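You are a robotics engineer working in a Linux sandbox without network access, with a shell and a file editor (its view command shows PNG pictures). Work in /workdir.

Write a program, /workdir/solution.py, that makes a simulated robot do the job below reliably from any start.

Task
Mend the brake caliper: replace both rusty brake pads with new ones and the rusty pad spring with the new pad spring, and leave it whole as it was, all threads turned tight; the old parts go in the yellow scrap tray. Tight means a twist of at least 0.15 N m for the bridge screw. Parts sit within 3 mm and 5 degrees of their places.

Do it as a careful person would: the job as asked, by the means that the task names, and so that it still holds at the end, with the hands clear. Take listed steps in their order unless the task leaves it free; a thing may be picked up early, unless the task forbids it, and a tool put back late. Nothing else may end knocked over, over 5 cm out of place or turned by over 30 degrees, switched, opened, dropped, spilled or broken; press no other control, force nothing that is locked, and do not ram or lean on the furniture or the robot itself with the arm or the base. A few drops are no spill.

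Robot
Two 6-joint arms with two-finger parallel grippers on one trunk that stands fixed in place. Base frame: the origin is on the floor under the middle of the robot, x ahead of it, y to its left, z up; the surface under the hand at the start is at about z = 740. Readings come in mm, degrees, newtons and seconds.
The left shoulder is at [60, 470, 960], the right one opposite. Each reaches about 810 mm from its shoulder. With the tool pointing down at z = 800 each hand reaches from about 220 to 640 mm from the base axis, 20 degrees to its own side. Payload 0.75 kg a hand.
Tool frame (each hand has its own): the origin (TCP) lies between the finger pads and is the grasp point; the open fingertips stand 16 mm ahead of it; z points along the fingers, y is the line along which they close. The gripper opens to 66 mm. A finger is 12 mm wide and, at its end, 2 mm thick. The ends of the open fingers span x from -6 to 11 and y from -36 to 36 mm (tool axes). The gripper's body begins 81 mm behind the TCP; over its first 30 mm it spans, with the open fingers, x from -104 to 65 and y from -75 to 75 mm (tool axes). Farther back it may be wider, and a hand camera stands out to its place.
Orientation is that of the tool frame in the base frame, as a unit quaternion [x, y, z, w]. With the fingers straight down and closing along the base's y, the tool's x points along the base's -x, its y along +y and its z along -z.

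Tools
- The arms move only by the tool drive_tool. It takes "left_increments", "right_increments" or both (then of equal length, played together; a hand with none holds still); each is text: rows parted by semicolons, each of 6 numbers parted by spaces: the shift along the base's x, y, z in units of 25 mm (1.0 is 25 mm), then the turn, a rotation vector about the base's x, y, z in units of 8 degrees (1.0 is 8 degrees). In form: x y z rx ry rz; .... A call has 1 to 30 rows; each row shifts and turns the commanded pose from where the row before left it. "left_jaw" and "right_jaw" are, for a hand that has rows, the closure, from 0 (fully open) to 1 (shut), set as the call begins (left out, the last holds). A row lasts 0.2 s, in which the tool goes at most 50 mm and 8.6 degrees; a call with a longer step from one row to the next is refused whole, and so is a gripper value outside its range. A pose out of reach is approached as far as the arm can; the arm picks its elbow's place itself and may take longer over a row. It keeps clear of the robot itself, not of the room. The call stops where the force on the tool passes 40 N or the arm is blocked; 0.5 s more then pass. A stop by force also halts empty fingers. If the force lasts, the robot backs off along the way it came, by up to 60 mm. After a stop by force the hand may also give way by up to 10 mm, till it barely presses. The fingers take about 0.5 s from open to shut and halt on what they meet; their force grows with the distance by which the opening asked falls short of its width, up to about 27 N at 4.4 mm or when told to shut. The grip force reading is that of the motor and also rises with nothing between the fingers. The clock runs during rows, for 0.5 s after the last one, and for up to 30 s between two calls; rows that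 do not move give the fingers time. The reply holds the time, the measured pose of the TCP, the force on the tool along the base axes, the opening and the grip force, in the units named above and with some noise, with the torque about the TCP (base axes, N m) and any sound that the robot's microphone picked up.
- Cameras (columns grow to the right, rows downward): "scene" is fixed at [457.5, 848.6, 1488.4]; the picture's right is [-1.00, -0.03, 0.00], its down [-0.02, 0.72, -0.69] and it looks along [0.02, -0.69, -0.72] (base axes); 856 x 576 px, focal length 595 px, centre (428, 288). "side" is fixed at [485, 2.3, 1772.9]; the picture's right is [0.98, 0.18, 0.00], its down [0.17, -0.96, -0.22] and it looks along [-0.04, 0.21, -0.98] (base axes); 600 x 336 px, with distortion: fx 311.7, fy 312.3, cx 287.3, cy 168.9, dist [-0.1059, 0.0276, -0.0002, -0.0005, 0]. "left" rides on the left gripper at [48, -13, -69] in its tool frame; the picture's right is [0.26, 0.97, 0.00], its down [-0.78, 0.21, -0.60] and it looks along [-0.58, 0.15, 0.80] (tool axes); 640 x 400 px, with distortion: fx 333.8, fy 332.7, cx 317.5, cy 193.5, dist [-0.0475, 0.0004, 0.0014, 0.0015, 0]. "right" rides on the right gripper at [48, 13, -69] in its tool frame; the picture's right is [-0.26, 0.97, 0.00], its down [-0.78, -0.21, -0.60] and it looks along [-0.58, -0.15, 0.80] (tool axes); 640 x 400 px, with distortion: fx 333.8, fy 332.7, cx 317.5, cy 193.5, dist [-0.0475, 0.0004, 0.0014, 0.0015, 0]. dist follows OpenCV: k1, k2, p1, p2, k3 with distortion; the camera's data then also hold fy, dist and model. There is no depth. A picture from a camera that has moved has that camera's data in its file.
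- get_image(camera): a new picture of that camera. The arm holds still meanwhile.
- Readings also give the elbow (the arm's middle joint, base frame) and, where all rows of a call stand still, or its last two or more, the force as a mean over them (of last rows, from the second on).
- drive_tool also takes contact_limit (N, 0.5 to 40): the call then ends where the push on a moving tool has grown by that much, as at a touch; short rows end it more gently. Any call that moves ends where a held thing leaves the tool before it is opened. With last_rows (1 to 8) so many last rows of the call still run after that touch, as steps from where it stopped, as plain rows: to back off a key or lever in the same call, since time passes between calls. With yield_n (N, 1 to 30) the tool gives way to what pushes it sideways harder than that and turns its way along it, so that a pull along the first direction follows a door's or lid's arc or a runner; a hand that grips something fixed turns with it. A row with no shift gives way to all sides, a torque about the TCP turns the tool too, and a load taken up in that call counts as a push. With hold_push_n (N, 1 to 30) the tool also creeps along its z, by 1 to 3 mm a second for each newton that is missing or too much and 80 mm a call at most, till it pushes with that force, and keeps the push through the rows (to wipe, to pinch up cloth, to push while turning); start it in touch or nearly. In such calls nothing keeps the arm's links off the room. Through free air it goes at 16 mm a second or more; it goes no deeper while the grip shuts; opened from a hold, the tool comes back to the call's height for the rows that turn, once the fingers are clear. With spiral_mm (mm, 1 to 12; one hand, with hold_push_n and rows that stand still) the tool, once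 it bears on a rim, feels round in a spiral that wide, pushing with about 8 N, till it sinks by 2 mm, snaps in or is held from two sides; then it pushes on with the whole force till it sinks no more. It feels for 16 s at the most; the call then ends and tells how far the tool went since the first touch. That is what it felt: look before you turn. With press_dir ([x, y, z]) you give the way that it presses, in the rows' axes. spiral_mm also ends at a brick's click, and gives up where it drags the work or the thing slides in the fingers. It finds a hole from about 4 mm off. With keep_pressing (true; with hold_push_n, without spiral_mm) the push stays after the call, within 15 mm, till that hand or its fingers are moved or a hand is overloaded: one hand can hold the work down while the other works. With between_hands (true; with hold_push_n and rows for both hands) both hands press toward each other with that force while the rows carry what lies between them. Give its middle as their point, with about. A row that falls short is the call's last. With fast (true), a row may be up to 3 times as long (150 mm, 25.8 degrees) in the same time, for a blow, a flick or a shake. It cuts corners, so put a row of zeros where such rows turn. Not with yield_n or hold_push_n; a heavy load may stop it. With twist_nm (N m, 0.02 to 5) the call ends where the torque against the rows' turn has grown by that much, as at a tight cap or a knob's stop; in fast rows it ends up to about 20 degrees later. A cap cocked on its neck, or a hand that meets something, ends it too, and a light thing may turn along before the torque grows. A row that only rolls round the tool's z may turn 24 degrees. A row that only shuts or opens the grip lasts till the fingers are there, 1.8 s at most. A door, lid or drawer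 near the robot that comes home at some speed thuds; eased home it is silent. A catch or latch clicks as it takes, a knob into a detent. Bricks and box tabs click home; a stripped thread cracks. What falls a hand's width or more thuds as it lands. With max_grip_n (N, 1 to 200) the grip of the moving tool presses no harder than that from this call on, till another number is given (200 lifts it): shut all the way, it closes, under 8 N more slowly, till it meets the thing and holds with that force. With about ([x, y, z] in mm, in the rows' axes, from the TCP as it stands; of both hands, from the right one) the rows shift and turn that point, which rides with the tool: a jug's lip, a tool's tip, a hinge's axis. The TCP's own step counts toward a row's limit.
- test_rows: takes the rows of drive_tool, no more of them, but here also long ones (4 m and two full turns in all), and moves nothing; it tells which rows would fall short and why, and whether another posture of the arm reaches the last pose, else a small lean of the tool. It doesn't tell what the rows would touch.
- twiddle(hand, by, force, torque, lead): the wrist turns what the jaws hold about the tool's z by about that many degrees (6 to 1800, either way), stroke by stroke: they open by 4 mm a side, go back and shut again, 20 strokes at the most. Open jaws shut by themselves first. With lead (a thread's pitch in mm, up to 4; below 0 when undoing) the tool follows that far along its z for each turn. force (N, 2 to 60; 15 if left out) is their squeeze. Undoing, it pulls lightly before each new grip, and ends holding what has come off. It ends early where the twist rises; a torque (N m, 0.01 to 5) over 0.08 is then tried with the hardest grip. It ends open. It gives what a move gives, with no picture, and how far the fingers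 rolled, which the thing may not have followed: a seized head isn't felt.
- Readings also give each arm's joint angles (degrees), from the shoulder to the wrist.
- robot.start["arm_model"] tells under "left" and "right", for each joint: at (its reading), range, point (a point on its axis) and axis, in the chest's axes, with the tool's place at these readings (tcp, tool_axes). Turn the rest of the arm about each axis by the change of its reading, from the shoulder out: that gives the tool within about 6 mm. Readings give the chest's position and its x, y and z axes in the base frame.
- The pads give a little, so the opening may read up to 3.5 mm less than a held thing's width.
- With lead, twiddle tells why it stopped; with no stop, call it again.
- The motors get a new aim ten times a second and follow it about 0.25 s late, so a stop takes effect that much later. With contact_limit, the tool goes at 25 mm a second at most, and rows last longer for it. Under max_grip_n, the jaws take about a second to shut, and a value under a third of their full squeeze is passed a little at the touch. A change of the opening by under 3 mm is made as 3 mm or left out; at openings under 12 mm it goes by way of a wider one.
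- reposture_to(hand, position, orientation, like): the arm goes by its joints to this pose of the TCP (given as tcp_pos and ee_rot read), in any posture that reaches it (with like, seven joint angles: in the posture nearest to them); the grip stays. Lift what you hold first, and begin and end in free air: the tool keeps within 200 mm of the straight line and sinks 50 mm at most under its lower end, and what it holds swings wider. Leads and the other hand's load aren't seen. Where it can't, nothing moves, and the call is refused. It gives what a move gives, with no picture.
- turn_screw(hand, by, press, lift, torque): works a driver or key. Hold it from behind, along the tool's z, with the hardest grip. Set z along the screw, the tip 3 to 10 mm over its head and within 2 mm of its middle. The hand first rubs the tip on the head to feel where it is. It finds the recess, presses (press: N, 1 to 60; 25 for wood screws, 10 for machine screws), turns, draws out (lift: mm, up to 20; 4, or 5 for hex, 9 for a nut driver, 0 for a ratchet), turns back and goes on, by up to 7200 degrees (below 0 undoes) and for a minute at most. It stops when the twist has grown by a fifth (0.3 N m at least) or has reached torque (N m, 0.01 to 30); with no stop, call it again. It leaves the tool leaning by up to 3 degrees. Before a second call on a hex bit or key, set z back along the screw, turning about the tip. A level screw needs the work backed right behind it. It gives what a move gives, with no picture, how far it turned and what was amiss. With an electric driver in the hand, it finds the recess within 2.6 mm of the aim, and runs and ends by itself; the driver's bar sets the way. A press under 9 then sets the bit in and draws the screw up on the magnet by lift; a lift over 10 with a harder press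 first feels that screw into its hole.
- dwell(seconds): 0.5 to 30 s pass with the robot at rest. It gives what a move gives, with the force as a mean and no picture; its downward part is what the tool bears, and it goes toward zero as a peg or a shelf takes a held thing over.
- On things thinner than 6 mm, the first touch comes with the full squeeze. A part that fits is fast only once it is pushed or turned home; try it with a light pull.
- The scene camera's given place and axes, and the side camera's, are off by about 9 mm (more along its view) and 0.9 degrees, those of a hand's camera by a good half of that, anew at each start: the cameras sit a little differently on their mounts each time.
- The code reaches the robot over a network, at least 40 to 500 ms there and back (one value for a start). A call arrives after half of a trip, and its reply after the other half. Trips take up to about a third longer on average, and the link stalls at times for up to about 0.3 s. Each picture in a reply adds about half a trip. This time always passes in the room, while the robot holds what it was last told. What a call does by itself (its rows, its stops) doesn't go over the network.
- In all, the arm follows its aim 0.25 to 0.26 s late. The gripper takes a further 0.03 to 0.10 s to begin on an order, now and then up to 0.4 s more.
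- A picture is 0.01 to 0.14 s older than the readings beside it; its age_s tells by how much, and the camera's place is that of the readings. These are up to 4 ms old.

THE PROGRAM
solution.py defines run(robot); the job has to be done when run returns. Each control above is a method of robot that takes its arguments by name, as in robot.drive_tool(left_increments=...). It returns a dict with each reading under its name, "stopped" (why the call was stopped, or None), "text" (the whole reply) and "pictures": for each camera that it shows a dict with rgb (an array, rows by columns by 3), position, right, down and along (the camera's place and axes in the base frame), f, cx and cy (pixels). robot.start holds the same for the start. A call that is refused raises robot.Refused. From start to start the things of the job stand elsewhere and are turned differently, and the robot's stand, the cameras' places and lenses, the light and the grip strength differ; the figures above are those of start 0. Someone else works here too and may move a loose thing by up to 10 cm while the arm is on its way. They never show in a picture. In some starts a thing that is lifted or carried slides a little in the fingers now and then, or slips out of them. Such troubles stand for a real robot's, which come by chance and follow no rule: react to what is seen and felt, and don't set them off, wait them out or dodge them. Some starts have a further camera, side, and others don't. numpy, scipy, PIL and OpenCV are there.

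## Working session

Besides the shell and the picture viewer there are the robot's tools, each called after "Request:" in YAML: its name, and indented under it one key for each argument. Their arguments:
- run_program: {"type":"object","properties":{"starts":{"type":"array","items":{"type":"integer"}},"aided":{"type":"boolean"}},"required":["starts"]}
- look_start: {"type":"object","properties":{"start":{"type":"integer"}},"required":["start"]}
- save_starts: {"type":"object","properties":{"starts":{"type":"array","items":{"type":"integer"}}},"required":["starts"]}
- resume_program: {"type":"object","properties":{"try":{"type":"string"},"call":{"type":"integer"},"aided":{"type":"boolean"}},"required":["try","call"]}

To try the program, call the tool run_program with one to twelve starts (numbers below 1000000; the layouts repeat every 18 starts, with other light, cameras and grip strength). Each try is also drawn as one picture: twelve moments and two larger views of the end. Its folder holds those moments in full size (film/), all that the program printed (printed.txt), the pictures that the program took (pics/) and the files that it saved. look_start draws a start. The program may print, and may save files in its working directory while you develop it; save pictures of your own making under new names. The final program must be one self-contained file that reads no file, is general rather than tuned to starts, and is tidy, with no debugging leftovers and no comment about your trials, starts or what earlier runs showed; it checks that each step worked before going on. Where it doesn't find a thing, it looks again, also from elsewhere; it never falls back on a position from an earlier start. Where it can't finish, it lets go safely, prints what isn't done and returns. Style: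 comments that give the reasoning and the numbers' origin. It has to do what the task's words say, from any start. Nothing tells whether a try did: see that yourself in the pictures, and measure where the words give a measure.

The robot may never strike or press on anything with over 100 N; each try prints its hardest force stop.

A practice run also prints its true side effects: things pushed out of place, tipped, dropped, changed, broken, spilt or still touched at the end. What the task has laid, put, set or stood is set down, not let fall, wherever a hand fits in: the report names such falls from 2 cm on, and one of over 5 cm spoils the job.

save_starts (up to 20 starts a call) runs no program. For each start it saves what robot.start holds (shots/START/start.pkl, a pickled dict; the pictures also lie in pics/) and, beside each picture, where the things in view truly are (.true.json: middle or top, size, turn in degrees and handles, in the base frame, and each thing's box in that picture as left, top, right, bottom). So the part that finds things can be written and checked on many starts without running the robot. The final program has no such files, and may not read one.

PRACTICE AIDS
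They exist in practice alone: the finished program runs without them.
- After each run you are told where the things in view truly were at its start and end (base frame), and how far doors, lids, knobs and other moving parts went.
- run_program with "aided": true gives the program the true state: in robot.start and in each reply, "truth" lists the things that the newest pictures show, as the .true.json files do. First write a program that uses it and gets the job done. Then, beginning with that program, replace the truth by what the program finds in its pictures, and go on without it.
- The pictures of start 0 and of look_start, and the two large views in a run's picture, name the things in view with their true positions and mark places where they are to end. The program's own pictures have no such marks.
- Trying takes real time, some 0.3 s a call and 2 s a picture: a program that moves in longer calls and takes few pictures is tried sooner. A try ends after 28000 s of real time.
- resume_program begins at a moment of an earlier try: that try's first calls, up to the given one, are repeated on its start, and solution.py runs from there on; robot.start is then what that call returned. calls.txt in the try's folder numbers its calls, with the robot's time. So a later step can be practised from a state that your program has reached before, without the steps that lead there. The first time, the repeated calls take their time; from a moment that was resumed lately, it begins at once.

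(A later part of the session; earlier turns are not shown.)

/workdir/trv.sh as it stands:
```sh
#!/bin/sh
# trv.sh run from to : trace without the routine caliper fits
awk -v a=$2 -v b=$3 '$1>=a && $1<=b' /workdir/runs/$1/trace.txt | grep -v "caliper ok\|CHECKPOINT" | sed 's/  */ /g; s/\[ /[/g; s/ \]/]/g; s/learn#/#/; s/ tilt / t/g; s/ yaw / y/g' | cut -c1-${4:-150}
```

Request:
run_program:
  starts: [100,101,102,103,104,105,106,107,108,109,110,111]
  aided: true

```text
start 100: the program ran to its end; ended at 2640 s after 1307 calls; force stops 0; side effects: none; picture: runs/046_start100/film.png
truly, at the start (base frame, mm): new brake pad middle [498.0, -210.0, 776.0], turned -90.0 degrees; new brake pad middle [552.0, -210.0, 776.0], turned -90.0 degrees; new pad spring middle [374.0, -112.0, 746.0], turned -60.0 degrees; pad bridge middle [475.0, 50.0, 844.0], turned -90.0 degrees; bridge screw middle [475.0, 106.0, 843.0], turned -90.0 degrees; bridge screw middle [475.0, -6.0, 843.0], turned -90.0 degrees; rusty brake pad middle [456.0, 50.0, 816.0], turned -90.0 degrees; rusty brake pad middle [494.0, 50.0, 816.0], turned 90.0 degrees; rusty pad spring middle [475.0, 50.0, 836.0], turned -90.0 degrees; scrap top [485.0, 330.0, 744.0], turned -88.0 degrees; green t-handle hex key middle [320.0, -264.0, 800.0], turned -180.0 degrees; yellow scrap tray middle [485.0, 330.0, 760.0], turned -88.0 degrees
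truly, at the end (base frame, mm): new brake pad middle [457.0, 49.0, 816.0], turned -90.0 degrees; new brake pad middle [494.0, 50.0, 816.0], turned 90.0 degrees; new pad spring middle [475.0, 50.0, 836.0], turned 90.0 degrees; pad bridge middle [475.0, 50.0, 844.0], turned 90.0 degrees; bridge screw middle [475.0, -6.0, 843.0], turned 165.0 degrees; bridge screw middle [475.0, 106.0, 843.0], turned 23.0 degrees; rusty brake pad middle [536.0, 296.0, 776.0], turned -88.0 degrees; rusty brake pad middle [516.0, 385.0, 776.0], turned -48.0 degrees; rusty pad spring middle [454.0, 343.0, 750.0], turned -108.0 degrees; scrap top [485.0, 330.0, 744.0], turned -88.0 degrees; green t-handle hex key middle [320.0, -264.0, 800.0], turned -180.0 degrees; yellow scrap tray middle [485.0, 330.0, 760.0], turned -88.0 degrees
784 1585s   the bridge slipped out of the fingers; trying again
1049 2143s   the first screw took up to 0.32 N m
1305 2628s   the second screw took up to 0.28 N m
1305 2628s The caliper is mended.
calls 1307 pics 163 sim 2640s real 1153s cpu 65s

start 101: the program ran to its end; ended at 4092 s after 1951 calls; force stops 0; side effects: none; picture: runs/046_start101/film.png
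truly, at the start (base frame, mm): new brake pad middle [498.0, -310.0, 776.0], turned -90.0 degrees; new brake pad middle [552.0, -310.0, 776.0], turned -90.0 degrees; new pad spring middle [348.0, -5.0, 746.0], turned 63.0 degrees; pad bridge middle [475.0, -50.0, 844.0], turned -90.0 degrees; bridge screw middle [475.0, 6.0, 843.0], turned -90.0 degrees; bridge screw middle [475.0, -106.0, 843.0], turned -90.0 degrees; rusty brake pad middle [456.0, -50.0, 816.0], turned -90.0 degrees; rusty brake pad middle [494.0, -50.0, 816.0], turned 90.0 degrees; rusty pad spring middle [475.0, -50.0, 836.0], turned -90.0 degrees; scrap top [485.0, 230.0, 744.0], turned -88.0 degrees; green t-handle hex key middle [320.0, -364.0, 800.0], turned -180.0 degrees; caliper leaflet middle [736.0, -68.0, 873.0], turned -94.0 degrees; yellow scrap tray middle [485.0, 230.0, 760.0], turned -88.0 degrees
truly, at the end (base frame, mm): new brake pad middle [493.0, -49.0, 816.0], turned 90.0 degrees; new brake pad middle [456.0, -49.0, 816.0], turned -90.0 degrees; new pad spring middle [476.0, -50.0, 836.0], turned 90.0 degrees; pad bridge middle [475.0, -50.0, 844.0], turned 90.0 degrees; bridge screw middle [475.0, -106.0, 843.0], turned 142.0 degrees; bridge screw middle [475.0, 6.0, 843.0], turned -41.0 degrees; rusty brake pad middle [535.0, 266.0, 776.0], turned -87.0 degrees; rusty brake pad middle [456.0, 174.0, 776.0], turned 132.0 degrees; rusty pad spring middle [453.0, 264.0, 750.0], turned 72.0 degrees; scrap top [485.0, 230.0, 744.0], turned -88.0 degrees; green t-handle hex key middle [320.0, -364.0, 800.0], turned -180.0 degrees; yellow scrap tray middle [485.0, 230.0, 760.0], turned -88.0 degrees
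416 893s   the rusty spring slipped out of the fingers; trying again
622 1390s   the rusty spring is nowhere to be seen; trying again
858 1955s   the rusty spring is nowhere to be seen; trying again
1063 2456s   the rusty spring is nowhere to be seen; trying again
1155 2638s   the rusty spring is not where it was; trying again
1766 3704s   the first screw took up to 0.24 N m
1949 4082s   the second screw took up to 0.24 N m
1949 4082s The caliper is mended.
calls 1951 pics 375 sim 4092s real 1776s cpu 214s

start 102: the program ran to its end; ended at 2617 s after 1278 calls; force stops 0; side effects: none; picture: runs/046_start102/film.png
truly, at the start (base frame, mm): new brake pad middle [498.0, -310.0, 776.0], turned -90.0 degrees; new brake pad middle [552.0, -310.0, 776.0], turned -90.0 degrees; new pad spring middle [389.0, -192.0, 746.0], turned 111.0 degrees; pad bridge middle [475.0, -50.0, 844.0], turned -90.0 degrees; bridge screw middle [475.0, 6.0, 843.0], turned -90.0 degrees; bridge screw middle [475.0, -106.0, 843.0], turned -90.0 degrees; rusty brake pad middle [456.0, -50.0, 816.0], turned -90.0 degrees; rusty brake pad middle [494.0, -50.0, 816.0], turned 90.0 degrees; rusty pad spring middle [475.0, -50.0, 836.0], turned -90.0 degrees; scrap top [485.0, 230.0, 744.0], turned -88.0 degrees; green t-handle hex key middle [320.0, -364.0, 800.0], turned -180.0 degrees; yellow scrap tray middle [485.0, 230.0, 760.0], turned -88.0 degrees
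truly, at the end (base frame, mm): new brake pad middle [494.0, -49.0, 816.0], turned 90.0 degrees; new brake pad middle [457.0, -50.0, 816.0], turned -90.0 degrees; new pad spring middle [476.0, -49.0, 836.0], turned 90.0 degrees; pad bridge middle [475.0, -50.0, 844.0], turned -90.0 degrees; bridge screw middle [475.0, 6.0, 843.0], turned -176.0 degrees; rusty brake pad middle [437.0, 245.0, 776.0], turned 92.0 degrees; rusty brake pad middle [505.0, 193.0, 776.0], turned 152.0 degrees; rusty pad spring middle [519.0, 265.0, 750.0], turned 72.0 degrees; scrap top [485.0, 230.0, 744.0], turned -88.0 degrees; green t-handle hex key middle [320.0, -364.0, 800.0], turned -180.0 degrees; yellow scrap tray middle [485.0, 230.0, 760.0], turned -88.0 degrees
1109 2240s   the first screw took up to 0.27 N m
1276 2607s   the second screw took up to 0.26 N m
1276 2607s The caliper is mended.
calls 1278 pics 160 sim 2617s real 1186s cpu 59s

start 103: the program ran to its end; ended at 2228 s after 1214 calls; force stops 0; side effects: none; picture: runs/046_start103/film.png
truly, at the start (base frame, mm): new brake pad middle [498.0, -310.0, 776.0], turned -90.0 degrees; new brake pad middle [552.0, -310.0, 776.0], turned -90.0 degrees; new pad spring middle [368.0, -48.0, 746.0], turned -74.0 degrees; pad bridge middle [475.0, -50.0, 844.0], turned -90.0 degrees; bridge screw middle [475.0, 6.0, 843.0], turned -90.0 degrees; bridge screw middle [475.0, -106.0, 843.0], turned -90.0 degrees; rusty brake pad middle [456.0, -50.0, 816.0], turned -90.0 degrees; rusty brake pad middle [494.0, -50.0, 816.0], turned 90.0 degrees; rusty pad spring middle [475.0, -50.0, 836.0], turned -90.0 degrees; scrap top [485.0, 230.0, 744.0], turned -88.0 degrees; green t-handle hex key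 middle [320.0, -364.0, 800.0], turned -180.0 degrees; yellow scrap tray middle [485.0, 230.0, 760.0], turned -88.0 degrees
truly, at the end (base frame, mm): new brake pad middle [494.0, -49.0, 816.0], turned 90.0 degrees; new brake pad middle [457.0, -49.0, 816.0], turned -90.0 degrees; new pad spring middle [476.0, -49.0, 836.0], turned -90.0 degrees; pad bridge middle [475.0, -50.0, 844.0], turned -90.0 degrees; bridge screw middle [475.0, 6.0, 843.0], turned -41.0 degrees; bridge screw middle [475.0, -106.0, 843.0], turned 26.0 degrees; rusty brake pad middle [534.0, 267.0, 776.0], turned -88.0 degrees; rusty brake pad middle [455.0, 173.0, 776.0], turned 132.0 degrees; rusty pad spring middle [453.0, 261.0, 750.0], turned 72.0 degrees; scrap top [485.0, 230.0, 744.0], turned -88.0 degrees; green t-handle hex key middle [320.0, -364.0, 800.0], turned -180.0 degrees; yellow scrap tray middle [485.0, 230.0, 760.0], turned -88.0 degrees
429 870s   the rusty spring slipped out of the fingers; trying again
1022 1854s   the first screw took up to 0.19 N m
1212 2219s   the second screw took up to 0.29 N m
1212 2219s The caliper is mended.
calls 1214 pics 159 sim 2228s real 1049s cpu 58s

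start 104: the program ran to its end; ended at 2725 s after 1370 calls; force stops 0; side effects: none; picture: runs/046_start104/film.png
truly, at the start (base frame, mm): new brake pad middle [548.0, -360.0, 776.0], turned -90.0 degrees; new brake pad middle [602.0, -360.0, 776.0], turned -90.0 degrees; new pad spring middle [348.0, -152.0, 746.0], turned -110.0 degrees; pad bridge middle [525.0, -100.0, 844.0], turned -90.0 degrees; bridge screw middle [525.0, -44.0, 843.0], turned -90.0 degrees; bridge screw middle [525.0, -156.0, 843.0], turned -90.0 degrees; rusty brake pad middle [507.0, -100.0, 816.0], turned -90.0 degrees; rusty brake pad middle [544.0, -100.0, 816.0], turned 90.0 degrees; rusty pad spring middle [525.0, -100.0, 836.0], turned -90.0 degrees; scrap top [535.0, 180.0, 744.0], turned -88.0 degrees; yellow scrap tray middle [535.0, 180.0, 760.0], turned -88.0 degrees; green t-handle hex key middle [370.0, -414.0, 800.0], turned -180.0 degrees
truly, at the end (base frame, mm): new brake pad middle [544.0, -99.0, 816.0], turned 90.0 degrees; new brake pad middle [507.0, -99.0, 816.0], turned -90.0 degrees; new pad spring middle [524.0, -100.0, 836.0], turned -91.0 degrees; pad bridge middle [525.0, -100.0, 844.0], turned -90.0 degrees; bridge screw middle [525.0, -44.0, 843.0], turned -27.0 degrees; bridge screw middle [525.0, -156.0, 843.0], turned 92.0 degrees; rusty brake pad middle [567.0, 235.0, 776.0], turned -48.0 degrees; rusty brake pad middle [522.0, 142.0, 776.0], turned 172.0 degrees; rusty pad spring middle [500.0, 214.0, 750.0], turned 92.0 degrees; scrap top [535.0, 180.0, 744.0], turned -88.0 degrees; green t-handle hex key middle [370.0, -414.0, 800.0], turned -180.0 degrees
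1207 2358s   the first screw took up to 0.24 N m
1368 2714s   the second screw took up to 0.27 N m
1368 2714s The caliper is mended.
calls 1370 pics 157 sim 2724s real 1197s cpu 57s

start 105: the program ran to its end; ended at 2774 s after 1423 calls; force stops 0; side effects: none; picture: runs/046_start105/film.png
truly, at the start (base frame, mm): new brake pad middle [548.0, -160.0, 776.0], turned -90.0 degrees; new brake pad middle [602.0, -160.0, 776.0], turned -90.0 degrees; new pad spring middle [456.0, -286.0, 746.0], turned 57.0 degrees; pad bridge middle [525.0, 100.0, 844.0], turned -90.0 degrees; bridge screw middle [525.0, 156.0, 843.0], turned -90.0 degrees; bridge screw middle [525.0, 44.0, 843.0], turned -90.0 degrees; rusty brake pad middle [506.0, 100.0, 816.0], turned -90.0 degrees; rusty brake pad middle [544.0, 100.0, 816.0], turned 90.0 degrees; rusty pad spring middle [525.0, 100.0, 836.0], turned -90.0 degrees; scrap top [535.0, 380.0, 744.0], turned -88.0 degrees; green t-handle hex key middle [370.0, -214.0, 800.0], turned -180.0 degrees
truly, at the end (base frame, mm): new brake pad middle [506.0, 100.0, 816.0], turned -90.0 degrees; new brake pad middle [543.0, 99.0, 816.0], turned 90.0 degrees; new pad spring middle [525.0, 99.0, 836.0], turned -90.0 degrees; pad bridge middle [525.0, 100.0, 844.0], turned -90.0 degrees; bridge screw middle [525.0, 156.0, 843.0], turned 6.0 degrees; bridge screw middle [525.0, 44.0, 843.0], turned -1.0 degrees; rusty brake pad middle [584.0, 418.0, 776.0], turned 92.0 degrees; rusty brake pad middle [502.0, 432.0, 776.0], turned 52.0 degrees; rusty pad spring middle [508.0, 341.0, 750.0], turned -108.0 degrees; scrap top [535.0, 380.0, 744.0], turned -88.0 degrees; green t-handle hex key middle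 [370.0, -214.0, 800.0], turned -180.0 degrees; yellow scrap tray middle [535.0, 380.0, 760.0], turned -88.0 degrees
1120 2238s   the first screw took up to 0.29 N m
1421 2763s   the second screw took up to 0.23 N m
1421 2763s The caliper is mended.
calls 1423 pics 167 sim 2774s real 1248s cpu 65s

start 106: the program ran to its end; ended at 2440 s after 1317 calls; force stops 0; side effects: none; picture: runs/046_start106/film.png
truly, at the start (base frame, mm): new brake pad middle [498.0, -310.0, 776.0], turned -90.0 degrees; new brake pad middle [552.0, -310.0, 776.0], turned -90.0 degrees; new pad spring middle [605.0, -332.0, 746.0], turned -88.0 degrees; pad bridge middle [475.0, -50.0, 844.0], turned -90.0 degrees; bridge screw middle [475.0, 6.0, 843.0], turned -90.0 degrees; bridge screw middle [475.0, -106.0, 843.0], turned -90.0 degrees; rusty brake pad middle [456.0, -50.0, 816.0], turned -90.0 degrees; rusty brake pad middle [494.0, -50.0, 816.0], turned 90.0 degrees; rusty pad spring middle [475.0, -50.0, 836.0], turned -90.0 degrees; scrap top [485.0, 230.0, 744.0], turned -88.0 degrees; green t-handle hex key middle [320.0, -364.0, 800.0], turned -180.0 degrees; yellow scrap tray middle [485.0, 230.0, 760.0], turned -88.0 degrees
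truly, at the end (base frame, mm): new brake pad middle [493.0, -49.0, 816.0], turned 90.0 degrees; new brake pad middle [457.0, -49.0, 816.0], turned -90.0 degrees; new pad spring middle [476.0, -50.0, 836.0], turned -90.0 degrees; pad bridge middle [475.0, -51.0, 844.0], turned 90.0 degrees; bridge screw middle [475.0, -106.0, 843.0], turned 120.0 degrees; bridge screw middle [475.0, 6.0, 843.0], turned -90.0 degrees; rusty brake pad middle [437.0, 246.0, 776.0], turned 92.0 degrees; rusty brake pad middle [502.0, 194.0, 776.0], turned 152.0 degrees; rusty pad spring middle [518.0, 268.0, 750.0], turned 72.0 degrees; scrap top [485.0, 230.0, 744.0], turned -88.0 degrees; green t-handle hex key middle [320.0, -364.0, 800.0], turned -180.0 degrees; yellow scrap tray middle [485.0, 230.0, 760.0], turned -88.0 degrees
1113 2043s   the first screw took up to 0.29 N m
1315 2429s   the second screw took up to 0.29 N m
1315 2429s The caliper is mended.
calls 1317 pics 153 sim 2440s real 1146s cpu 62s

start 107: the program ran to its end; ended at 2578 s after 1424 calls; force stops 0; side effects: none; picture: runs/046_start107/film.png
truly, at the start (base frame, mm): new brake pad middle [498.0, -210.0, 776.0], turned -90.0 degrees; new brake pad middle [552.0, -210.0, 776.0], turned -90.0 degrees; new pad spring middle [707.0, -196.0, 746.0], turned 125.0 degrees; pad bridge middle [475.0, 50.0, 844.0], turned -90.0 degrees; bridge screw middle [475.0, 106.0, 843.0], turned -90.0 degrees; bridge screw middle [475.0, -6.0, 843.0], turned -90.0 degrees; rusty brake pad middle [456.0, 50.0, 816.0], turned -90.0 degrees; rusty brake pad middle [494.0, 50.0, 816.0], turned 90.0 degrees; rusty pad spring middle [475.0, 50.0, 836.0], turned -90.0 degrees; scrap top [485.0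, 330.0, 744.0], turned -88.0 degrees; green t-handle hex key middle [320.0, -264.0, 800.0], turned -180.0 degrees; yellow scrap tray middle [485.0, 330.0, 760.0], turned -88.0 degrees
truly, at the end (base frame, mm): new brake pad middle [494.0, 50.0, 816.0], turned 90.0 degrees; new brake pad middle [456.0, 50.0, 816.0], turned -90.0 degrees; new pad spring middle [477.0, 49.0, 836.0], turned -90.0 degrees; pad bridge middle [475.0, 50.0, 844.0], turned -90.0 degrees; bridge screw middle [475.0, 106.0, 843.0], turned 29.0 degrees; bridge screw middle [475.0, -6.0, 843.0], turned -69.0 degrees; rusty brake pad middle [438.0, 294.0, 776.0], turned -88.0 degrees; rusty brake pad middle [455.0, 366.0, 776.0], turned 133.0 degrees; rusty pad spring middle [518.0, 363.0, 750.0], turned -88.0 degrees; scrap top [485.0, 330.0, 744.0], turned -88.0 degrees; green t-handle hex key middle [320.0, -264.0, 800.0], turned -180.0 degrees; yellow scrap tray middle [485.0, 330.0, 760.0], turned -88.0 degrees
562 1072s   the new pad slipped out of the fingers; trying again
800 1507s   the bridge slipped out of the fingers; trying again
1099 2047s   the first screw took up to 0.27 N m
1422 2567s   the second screw took up to 0.29 N m
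1422 2567s The caliper is mended.
calls 1424 pics 168 sim 2578s real 1216s cpu 72s

start 108: the program ran to its end; ended at 2317 s after 1081 calls; force stops 0; side effects: none; picture: runs/046_start108/film.png
truly, at the start (base frame, mm): new brake pad middle [498.0, -110.0, 776.0], turned -90.0 degrees; new brake pad middle [552.0, -110.0, 776.0], turned -90.0 degrees; new pad spring middle [417.0, -27.0, 746.0], turned 41.0 degrees; pad bridge middle [475.0, 150.0, 844.0], turned -90.0 degrees; bridge screw middle [475.0, 206.0, 843.0], turned -90.0 degrees; bridge screw middle [475.0, 94.0, 843.0], turned -90.0 degrees; rusty brake pad middle [456.0, 150.0, 816.0], turned -90.0 degrees; rusty brake pad middle [493.0, 150.0, 816.0], turned 90.0 degrees; rusty pad spring middle [475.0, 150.0, 836.0], turned -90.0 degrees; scrap top [485.0, 430.0, 744.0], turned -88.0 degrees; green t-handle hex key middle [320.0, -164.0, 800.0], turned -180.0 degrees; yellow scrap tray middle [485.0, 430.0, 760.0], turned -88.0 degrees; caliper leaflet middle [774.0, 314.0, 873.0], turned -104.0 degrees
truly, at the end (base frame, mm): new brake pad middle [493.0, 151.0, 816.0], turned 90.0 degrees; new brake pad middle [457.0, 150.0, 816.0], turned -90.0 degrees; new pad spring middle [474.0, 149.0, 836.0], turned 90.0 degrees; pad bridge middle [475.0, 150.0, 844.0], turned -90.0 degrees; bridge screw middle [475.0, 206.0, 843.0], turned -7.0 degrees; bridge screw middle [475.0, 94.0, 843.0], turned 21.0 degrees; rusty brake pad middle [533.0, 397.0, 776.0], turned -88.0 degrees; rusty brake pad middle [471.0, 465.0, 776.0], turned 172.0 degrees; rusty pad spring middle [455.0, 391.0, 750.0], turned -108.0 degrees; scrap top [485.0, 430.0, 744.0], turned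 -88.0 degrees; green t-handle hex key middle [320.0, -164.0, 800.0], turned -180.0 degrees; yellow scrap tray middle [485.0, 430.0, 760.0], turned -88.0 degrees
406 928s   the rusty pad slipped out of the fingers; trying again
919 1957s   the first screw took up to 0.31 N m
1079 2307s   the second screw took up to 0.29 N m
1079 2307s The caliper is mended.
calls 1081 pics 162 sim 2317s real 1030s cpu 67s

start 109: the program ran to its end; ended at 2113 s after 1054 calls; force stops 0; side effects: none; picture: runs/046_start109/film.png
truly, at the start (base frame, mm): new brake pad middle [498.0, -410.0, 776.0], turned -90.0 degrees; new brake pad middle [552.0, -410.0, 776.0], turned -90.0 degrees; new pad spring middle [593.0, -133.0, 746.0], turned -68.0 degrees; pad bridge middle [475.0, -150.0, 844.0], turned -90.0 degrees; bridge screw middle [475.0, -94.0, 843.0], turned -90.0 degrees; bridge screw middle [475.0, -206.0, 843.0], turned -90.0 degrees; rusty brake pad middle [456.0, -150.0, 816.0], turned -90.0 degrees; rusty brake pad middle [494.0, -150.0, 816.0], turned 90.0 degrees; rusty pad spring middle [475.0, -150.0, 836.0], turned -90.0 degrees; scrap top [485.0, 130.0, 744.0], turned -88.0 degrees; yellow scrap tray middle [485.0, 130.0, 760.0], turned -88.0 degrees; green t-handle hex key middle [320.0, -464.0, 800.0], turned -180.0 degrees
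truly, at the end (base frame, mm): new brake pad middle [456.0, -150.0, 816.0], turned -90.0 degrees; new brake pad middle [494.0, -150.0, 816.0], turned 90.0 degrees; new pad spring middle [475.0, -150.0, 836.0], turned -90.0 degrees; pad bridge middle [475.0, -150.0, 844.0], turned -90.0 degrees; bridge screw middle [475.0, -206.0, 843.0], turned 10.0 degrees; rusty brake pad middle [517.0, 164.0, 776.0], turned -88.0 degrees; rusty brake pad middle [501.0, 72.0, 784.0], turned 151.0 degrees; rusty pad spring middle [461.0, 81.0, 750.0], turned -108.0 degrees; scrap top [485.0, 130.0, 744.0], turned -88.0 degrees; green t-handle hex key middle [320.0, -464.0, 800.0], turned -180.0 degrees
891 1777s   the first screw took up to 0.21 N m
1052 2105s   the second screw took up to 0.28 N m
1052 2105s The caliper is mended.
calls 1054 pics 163 sim 2113s real 981s cpu 66s

start 110: the program ran to its end; ended at 2755 s after 1502 calls; force stops 0; side effects: none; picture: runs/046_start110/film.png
truly, at the start (base frame, mm): new brake pad middle [498.0, -210.0, 776.0], turned -90.0 degrees; new brake pad middle [552.0, -210.0, 776.0], turned -90.0 degrees; new pad spring middle [699.0, -261.0, 746.0], turned -103.0 degrees; pad bridge middle [475.0, 50.0, 844.0], turned -90.0 degrees; bridge screw middle [475.0, 106.0, 843.0], turned -90.0 degrees; bridge screw middle [475.0, -6.0, 843.0], turned -90.0 degrees; rusty brake pad middle [456.0, 50.0, 816.0], turned -90.0 degrees; rusty brake pad middle [493.0, 50.0, 816.0], turned 90.0 degrees; rusty pad spring middle [475.0, 50.0, 836.0], turned -90.0 degrees; scrap top [485.0, 330.0, 744.0], turned -88.0 degrees; green t-handle hex key middle [320.0, -264.0, 800.0], turned -180.0 degrees; yellow scrap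 tray middle [485.0, 330.0, 760.0], turned -88.0 degrees
truly, at the end (base frame, mm): new brake pad middle [494.0, 50.0, 816.0], turned 90.0 degrees; new brake pad middle [457.0, 50.0, 816.0], turned -90.0 degrees; new pad spring middle [476.0, 49.0, 836.0], turned 90.0 degrees; pad bridge middle [475.0, 50.0, 844.0], turned -90.0 degrees; bridge screw middle [475.0, 106.0, 843.0], turned -6.0 degrees; bridge screw middle [475.0, -6.0, 843.0], turned -132.0 degrees; rusty brake pad middle [535.0, 297.0, 776.0], turned -88.0 degrees; rusty brake pad middle [515.0, 384.0, 776.0], turned -48.0 degrees; rusty pad spring middle [456.0, 327.0, 750.0], turned -108.0 degrees; scrap top [485.0, 330.0, 744.0], turned -88.0 degrees; green t-handle hex key middle [320.0, -264.0, 800.0], turned -180.0 degrees; yellow scrap tray middle [485.0, 330.0, 760.0], turned -88.0 degrees
1045 1997s   the first screw took up to 0.19 N m
1500 2744s   the second screw took up to 0.17 N m
1500 2744s The caliper is mended.
calls 1502 pics 156 sim 2755s real 1238s cpu 62s

start 111: the program ran to its end; ended at 2545 s after 1271 calls; force stops 0; side effects: none; picture: runs/046_start111/film.png
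truly, at the start (base frame, mm): new brake pad middle [498.0, -210.0, 776.0], turned -90.0 degrees; new brake pad middle [552.0, -210.0, 776.0], turned -90.0 degrees; new pad spring middle [322.0, 9.0, 746.0], turned 88.0 degrees; pad bridge middle [475.0, 50.0, 844.0], turned -90.0 degrees; bridge screw middle [475.0, 106.0, 843.0], turned -90.0 degrees; bridge screw middle [475.0, -6.0, 843.0], turned -90.0 degrees; rusty brake pad middle [456.0, 50.0, 816.0], turned -90.0 degrees; rusty brake pad middle [494.0, 50.0, 816.0], turned 90.0 degrees; rusty pad spring middle [475.0, 50.0, 836.0], turned -90.0 degrees; scrap top [485.0, 330.0, 744.0], turned -88.0 degrees; yellow scrap tray middle [485.0, 330.0, 760.0], turned -88.0 degrees; green t-handle hex key middle [320.0, -264.0, 800.0], turned -180.0 degrees; caliper leaflet middle [719.0, 161.0, 873.0], turned -95.0 degrees
truly, at the end (base frame, mm): new brake pad middle [494.0, 49.0, 816.0], turned 90.0 degrees; new brake pad middle [456.0, 50.0, 816.0], turned -90.0 degrees; new pad spring middle [475.0, 50.0, 836.0], turned -91.0 degrees; pad bridge middle [475.0, 50.0, 844.0], turned -90.0 degrees; bridge screw middle [475.0, 106.0, 843.0], turned 49.0 degrees; bridge screw middle [475.0, -6.0, 843.0], turned 28.0 degrees; rusty brake pad middle [537.0, 313.0, 776.0], turned 92.0 degrees; rusty brake pad middle [469.0, 383.0, 776.0], turned -28.0 degrees; rusty pad spring middle [455.0, 310.0, 750.0], turned -108.0 degrees; scrap top [486.0, 330.0, 744.0], turned -88.0 degrees; green t-handle hex key middle [320.0, -264.0, 800.0], turned -180.0 degrees; yellow scrap tray middle [486.0, 330.0, 760.0], turned -88.0 degrees
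501 1069s   the rusty pad slipped out of the fingers; trying again
1011 2079s   the first screw took up to 0.30 N m
1269 2535s   the second screw took up to 0.23 N m
1269 2535s The caliper is mended.
calls 1271 pics 163 sim 2545s real 1151s cpu 64s
```

```bash
cd /workdir; for r in runs/046_*; do echo ${r#runs/046_start} $(grep "shut" $r/trace.txt | tail -3 | awk '{print $NF}' | tr '\n' ' ') "|" $(grep "twist \|## tighten" $r/trace.txt | awk '{print ($3=="##") ? "/" : $4}' | tr '\n' ' '); done; ./trv.sh 046_start110 1100 1500 120 | grep -v settle | head -70
```

```text
100 33 33 33 | / 0.29 0.27 0.32 / 0.01 0.21 0.28 0.24
101 30 30 30 | / 0.23 0.24 0.23 / 0.05 0.23 0.23 0.24
102 33 33 33 | / 0.01 0.27 0.17 0.21 / 0.21 0.26 0.24
103 34 33 33 | / 0.19 0.19 0.17 / 0.03 0.29 0.26 0.22
104 33 33 33 | / 0.03 0.24 0.21 0.24 / 0.27 0.23 0.22
105 33 33 33 | / 0.00 0.28 0.29 0.27 / 0.08 0.08 0.20 0.19 0.23
106 33 33 33 | / 0.04 0.22 0.29 0.22 / 0.07 0.29 0.27 0.19
107 33 33 32 | / 0.07 0.25 0.27 0.24 / 0.00 0.29 0.15 0.21 0.20
108 33 33 33 | / 0.02 0.26 0.31 0.23 / 0.27 0.29 0.25
109 28 28 28 | / 0.21 0.20 0.00 0.20 / 0.21 0.28 0.26
110 23 23 23 | / 0.03 0.19 0.18 0.16 / 0.06 0.14 0.13 0.12 0.12 0.17 0.10 0.12 0.14 0.16 0.17
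111 33 33 33 | / 0.27 0.30 0.28 / 0.23 0.22 0.21
1100 2103 stroke ok gap 11.9 flats None rise 5.0
1104 2107 #212 p151 r second screw ok 37/0.88 d 0.1/0.1 at [-0. -55.8 108.2] y-0 t0 ERR [-0. 0.2 -0.8] y-9 t0
1112 2116 shut 12.2 force 23
1113 2120 stroke ok gap 12.2 flats None rise 4.7
1118 2129 shut 12.2 force 23
1119 2133 stroke ok gap 12.2 flats None rise 4.3
1124 2141 shut 12.2 force 23
1125 2145 stroke ok gap 11.9 flats None rise 3.9
1129 2149 #214 p152 r second screw ok 32/0.84 d 0.1/0.1 at [0. -55.8 107.1] y-0 t0 ERR [0. 0.2 0.1] y-41 t0
1131 2154 shut 11.6 force 23
1132 2158 stroke ok gap 11.6 flats None rise 3.6
1136 2165 shut 11.6 force 23
1137 2169 stroke ok gap 11.6 flats None rise 3.2
1141 2176 shut 11.6 force 23
1142 2181 stroke ok gap 11.6 flats None rise 2.8
1146 2185 #216 p153 r second screw ok 33/0.75 d 0.2/0.2 at [-0. -55.8 105.8] y-0 t0 ERR [-0. 0.2 -0.2] y-61 t0
1148 2189 shut 11.9 force 23
1149 2193 stroke ok gap 11.9 flats None rise 2.3
1153 2200 shut 12.2 force 23
1154 2204 stroke ok gap 11.9 flats None rise 1.9
1160 2214 shut 12.2 force 24
1161 2218 stroke ok gap 12.2 flats None rise 1.5
1165 2222 #218 p154 r second screw ok 38/0.84 d 0.1/0.1 at [-0. -55.7 104.6] y-0 t1 ERR [-0. 0.3 -0.4] y-71 t0
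1172 2230 shut 12.2 force 23
1173 2234 stroke ok gap 12.2 flats None rise 1.1
1178 2243 shut 12.2 force 23
1179 2247 stroke ok gap 11.9 flats None rise 0.7
1186 2256 shut 11.6 force 23
1187 2260 stroke ok gap 11.6 flats None rise 0.4
1191 2265 #220 p155 r second screw ok 40/0.91 d 0.1/0.1 at [-0. -55.7 103.6] y-0 t1 ERR [-0. 0.3 -0.4] y69 t0
1207 2288 shut 10.4 force 23
1219 2306 stroke ok gap 10.4 flats 0.6 rise 0.1
1220 2307 twist 0.06
1225 2314 shut 11.9 force 23
1226 2318 stroke ok gap 12.2 flats None rise 0.1
1231 2326 shut 12.2 force 23
1232 2330 stroke ok gap 12.2 flats None rise 0.0
1236 2337 shut 12.2 force 23
1237 2341 stroke ok gap 12.2 flats None rise 0.0
1240 2345 #222 p156 r second screw ok 28/1.00 d 0.2/0.0 at [0. -55.8 103.2] y-0 t1 ERR [0. 0.2 0.2] y38 t0
1250 2363 shut 11.6 force 23
1262 2380 stroke ok gap 11.9 flats 0 rise -0.3
1263 2381 twist 0.14
1274 2402 shut 11.9 force 23
1286 2419 stroke ok gap 11.0 flats -0.6 rise -0.3
1287 2420 twist 0.13
1304 2444 shut 10.7 force 23
1316 2461 stroke ok gap 11.0 flats 0.6 rise -0.3
1317 2463 twist 0.12
1329 2484 shut 11.9 force 23
1341 2501 stroke ok gap 11.3 flats 0 rise -0.3
1342 2502 twist 0.12
1354 2522 shut 11.9 force 23
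1366 2539 stroke ok gap 11.9 flats -0.6 rise -0.3
1367 2540 twist 0.17
1379 2562 shut 11.9 force 23
1391 2579 stroke ok gap 11.3 flats 0.6 rise -0.3
1392 2580 twist 0.10
1403 2600 shut 10.7 force 22
1415 2617 stroke ok gap 11.0 flats 0 rise -0.3
1416 2618 twist 0.12
1432 2642 shut 11.9 force 23
1444 2660 stroke ok gap 11.3 flats -0.6 rise -0.3
1445 2661 twist 0.14
1457 2680 shut 11.6 force 23
1469 2697 stroke ok gap 11.9 flats 0.6 rise -0.3
1470 2698 twist 0.16
1485 2723 shut 11.9 force 23
1497 2740 stroke ok gap 11.3 flats 0 rise -0.3
1498 2741 twist 0.17
```

```bash
cd /workdir; wc -l src/*; cat src/i_screw.py
```

```text
   114 src/a_geom.py
    93 src/b_shape.py
   146 src/c_parts.py
   407 src/d_see.py
   253 src/e_arm.py
   135 src/f_cell.py
   273 src/g_move.py
   389 src/h_hand.py
   193 src/i_screw.py
   449 src/j_job.py
  2452 total


# ---------------------------------------------------------------------------------------------
# Turning the screws. At the caliper the arms cannot stand the long hex key upright, but the top
# of each head is six-sided, and fingertips on its flats give about 0.2 N m before they slip.
# ---------------------------------------------------------------------------------------------

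TIGHT = .15         # N m, from the task


class Spinner:
    """One hand at one screw, turning about the screw's axis stroke by stroke."""

    OPEN = 24.      # leaves 5 mm on each side of the head

    def __init__(self, job, screw):
        self.job, self.screw, self.flats = job, screw, None
        yaws, point = np.arange(-160, 161, 5), screw.place()[:3, 3] + EZ * 10
        choices = []
        for arm in job.arms:
            for lean in (0, 10, 15, 20, 25, 30, 35):
                tools = np.array([leaning(arm, point, lean, yaw) for yaw in yaws])
                bad = yaws[np.isinf(arm.strain(tools)) | (arm.rough_joints(tools)[:, 2] < 26)]
                low, high = max([-165, *bad[bad <= 0]]) + 5, min([165, *bad[bad >= 0]]) - 5
                if high - low >= 60:
                    choices.append((high - low - 3 * lean, arm, lean, low, high))
        if not choices:
            raise Trouble("no hand can turn the " + screw.name)
        _, self.arm, self.lean, self.low, self.high = max(choices, key=lambda choice: choice[0])
        self.middle = (self.low + self.high) / 2
        job.use(self.arm)
        self.arm.open_to(self.OPEN)
        for yaw, back in ((self.low / 4, 70), (self.high / 4, 35)):
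            self.yaw = yaw
            if self.arm.joints_for(backed(self.tool(yaw), back)) is not None:
                job.travel(self.arm, backed(self.tool(yaw), back))
                job.learn(job.snap(self.arm), self.arm, job.caliper, [job.bridge])

    def rise(self):
        """How far the head stands above its seat."""
        return self.screw.on(self.job.caliper)[2, 3] - HEAD_SEAT

    def tool(self, yaw, press=0):
        """A deep grip, just clear of the bridge, holds best; but the head's lowest 3 mm are round,
        so for a hard twist the fingertips stay above them (`flats` then says by how much more)."""
        if self.flats is None:
            height = max(1.5, 2.3 + .04 * self.lean - self.rise())
        else:
            height = 4.4 + .03 * self.lean + self.flats
        return leaning(self.arm, self.screw.place()[:3, 3] + EZ * (height - press), self.lean, yaw)

    def swing(self, yaw, pace=7.5, press=0, touching=False):
        """Returns whether the hand got there unstopped."""
        yaws = np.linspace(self.yaw, yaw, int(abs(yaw - self.yaw) / pace) + 2)[1:]
        path = self.arm.path_through([self.tool(each, press) for each in yaws])
        stopped = self.arm.follow(path, touching, 2 * touching)
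        self.yaw = yaws[norm(path - self.arm.joints, axis=1).argmin()] if stopped else yaw
        return not stopped

    def come_down(self):
        self.arm.approach(backed(self.tool(self.yaw), 12), 6, 1.5, 3, tries=3)
        self.arm.glide(self.tool(self.yaw), 3)

    def leave(self):
        self.arm.glide(backed(self.tool(self.yaw), 25), 5)

    def look(self):
        """Measures the head's height. Returns whether it stands upright about where believed."""
        picture = self.job.snap(self.arm)
        self.job.learn(picture, self.arm, self.job.caliper, [self.job.bridge])
        self.job.widen(self.screw, spread((.1, .1, .7), .1))
        return self.job.learn(picture, self.arm, self.screw, count=12, share=.6)

    def holding(self):
        """The head reads 10.5 across its flats and 12 across its corners."""
        return 9.5 < self.arm.gap < 13.5

    def grip(self, yaw):
        if self.swing(yaw):
            self.arm.settle(self.tool(yaw), 1.5, 1)
            self.arm.shut()
        return self.holding()

    def let_go(self, held):
        """After a grip that missed or slid off, the hand finds the head anew."""
        self.arm.open_to(self.OPEN)
        if not held:
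            self.leave()
            self.look()
            self.come_down()
        return held

    def turn(self, yaw, pace, press=0):
        return self.swing(yaw, pace, press, True) and self.holding()

    def hard_arc(self, attempt):
        """The ends of a slow stroke on the flats; its place and height change with each attempt."""
        self.flats = (0, -.6, .6)[attempt % 3]
        half = min(36, self.high - self.middle)
        middle = np.clip(self.middle + (0, 20, -20, 40)[attempt % 4], self.low + half, self.high - half)
        return middle - half, middle + half

    def spin(self, sense):
        """Light strokes for about a turn, then a look at the head; sense 1 undoes."""
        self.flats, span = None, self.high - self.low
        first, last = (self.low, self.high)[::sense]
        for _ in range(int(np.ceil(300 / span))):
            # The thread takes only under a light push; aiming 4 mm too deep gives about 2 N.
            press = 4 * (sense < 0 and self.rise() > SCREW_FREE - 1.2)
            if self.let_go(self.grip(first) and self.turn(last, 7.5, press)):
                rise = np.clip(self.rise() + sense * PITCH * span / 360, 0, SCREW_FREE)
                self.screw.local = raised(self.screw.local, rise - self.rise())
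        self.swing(self.middle)
        self.look()

    def lifts_out(self):
        """A light pull: a free screw comes up with the hand, a held one lets it rise 5 mm at most."""
        if not self.grip(self.middle):
            return self.let_go(False)
        low = self.arm.place()
        held = not self.arm.glide(raised(low, 13), 3, touching=True) and self.holding()
        rose = self.arm.place()[2, 3] - low[2, 3]
        self.arm.glide(low if held else self.arm.place(), 3, touching=True)
        return self.let_go(held) and rose > 8.5

    def undo(self):
        if self.rise() > SCREW_FREE - 1.2 and not self.look():
            return None     # only a screw that has left its thread can lean
        self.come_down()
        self.look()
        for attempt in range(20):
            if self.rise() < 1.2:
                first, last = self.hard_arc(attempt)
                self.let_go(self.grip(first) and self.turn(last, 2.5))
            self.spin(1)
            if self.rise() > SCREW_FREE - 1.2 and self.lifts_out():
                return self.leave()
        raise Trouble("the %s does not come out of its thread" % self.screw.name)

    def centre(self):
        """A screw that came down on its bush's rim leans; a pinch from two sides rights it."""
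        self.flats = 0
        self.arm.open_to(32)
        self.come_down()
        for _ in range(4):
            seen = 0
            for yaw in (self.middle - 45, self.middle + 45):
                self.grip(np.clip(yaw, self.low, self.high))
                self.arm.open_to(32)
                seen += self.look() > 0
            if seen == 2 and self.rise() < SCREW_FREE + 1.3:
                return self.leave()
        raise Trouble("the %s does not drop into its hole" % self.screw.name)

    def twists(self, yaws):
        """Turns on in steps, and after each reads the twist about the screw off the wrist."""
        readings = []
        for yaw in yaws:
            if not self.swing(yaw, 3.1, touching=True) or self.arm.gap < 9.5:
                break
            moment = self.arm.reply[self.arm.side + "_moment"]
            readings.append(-self.arm.place()[:3, 2] @ moment / np.cos(np.radians(self.lean)))
        return readings

    def force_on(self, attempt):
        """Turns the head until the fingers ride over its corners. Returns the twist that took.

        A dry run with open fingers shows the wrist's own friction. The twist peaks briefly at
        each corner and single readings scatter by 0.03 N m, so two in a row are averaged."""
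        last, first = self.hard_arc(attempt)
        self.swing(first)
        idle = self.twists(np.linspace(first, last, 7)[1:])
        loaded = self.twists(np.linspace(first, last, 13)[1:]) if self.grip(first) else []
        self.let_go(self.holding())
        if len(idle) < 6 or len(loaded) < 2:
            return 0.
        return np.convolve(loaded, (.5, .5), "valid").max() - np.mean(idle)

    def tighten(self):
        """Returns whether the twist was confirmed; each hard stroke adds a little to it."""
        self.come_down()
        self.look()
        twists = []
        for attempt in range(24):
            if max(twists, default=0) < TIGHT / 2:
                self.spin(-1)
            if self.rise() < 1:
                twists.append(self.force_on(attempt))
            if sum(twist >= TIGHT for twist in twists) == 3 or len(twists) == 12:
                self.leave()
                print("  the %s took up to %.2f N m" % (self.screw.name, max(twists)))
                return max(twists) >= TIGHT
        raise Trouble("the %s does not go down its thread" % self.screw.name)
```

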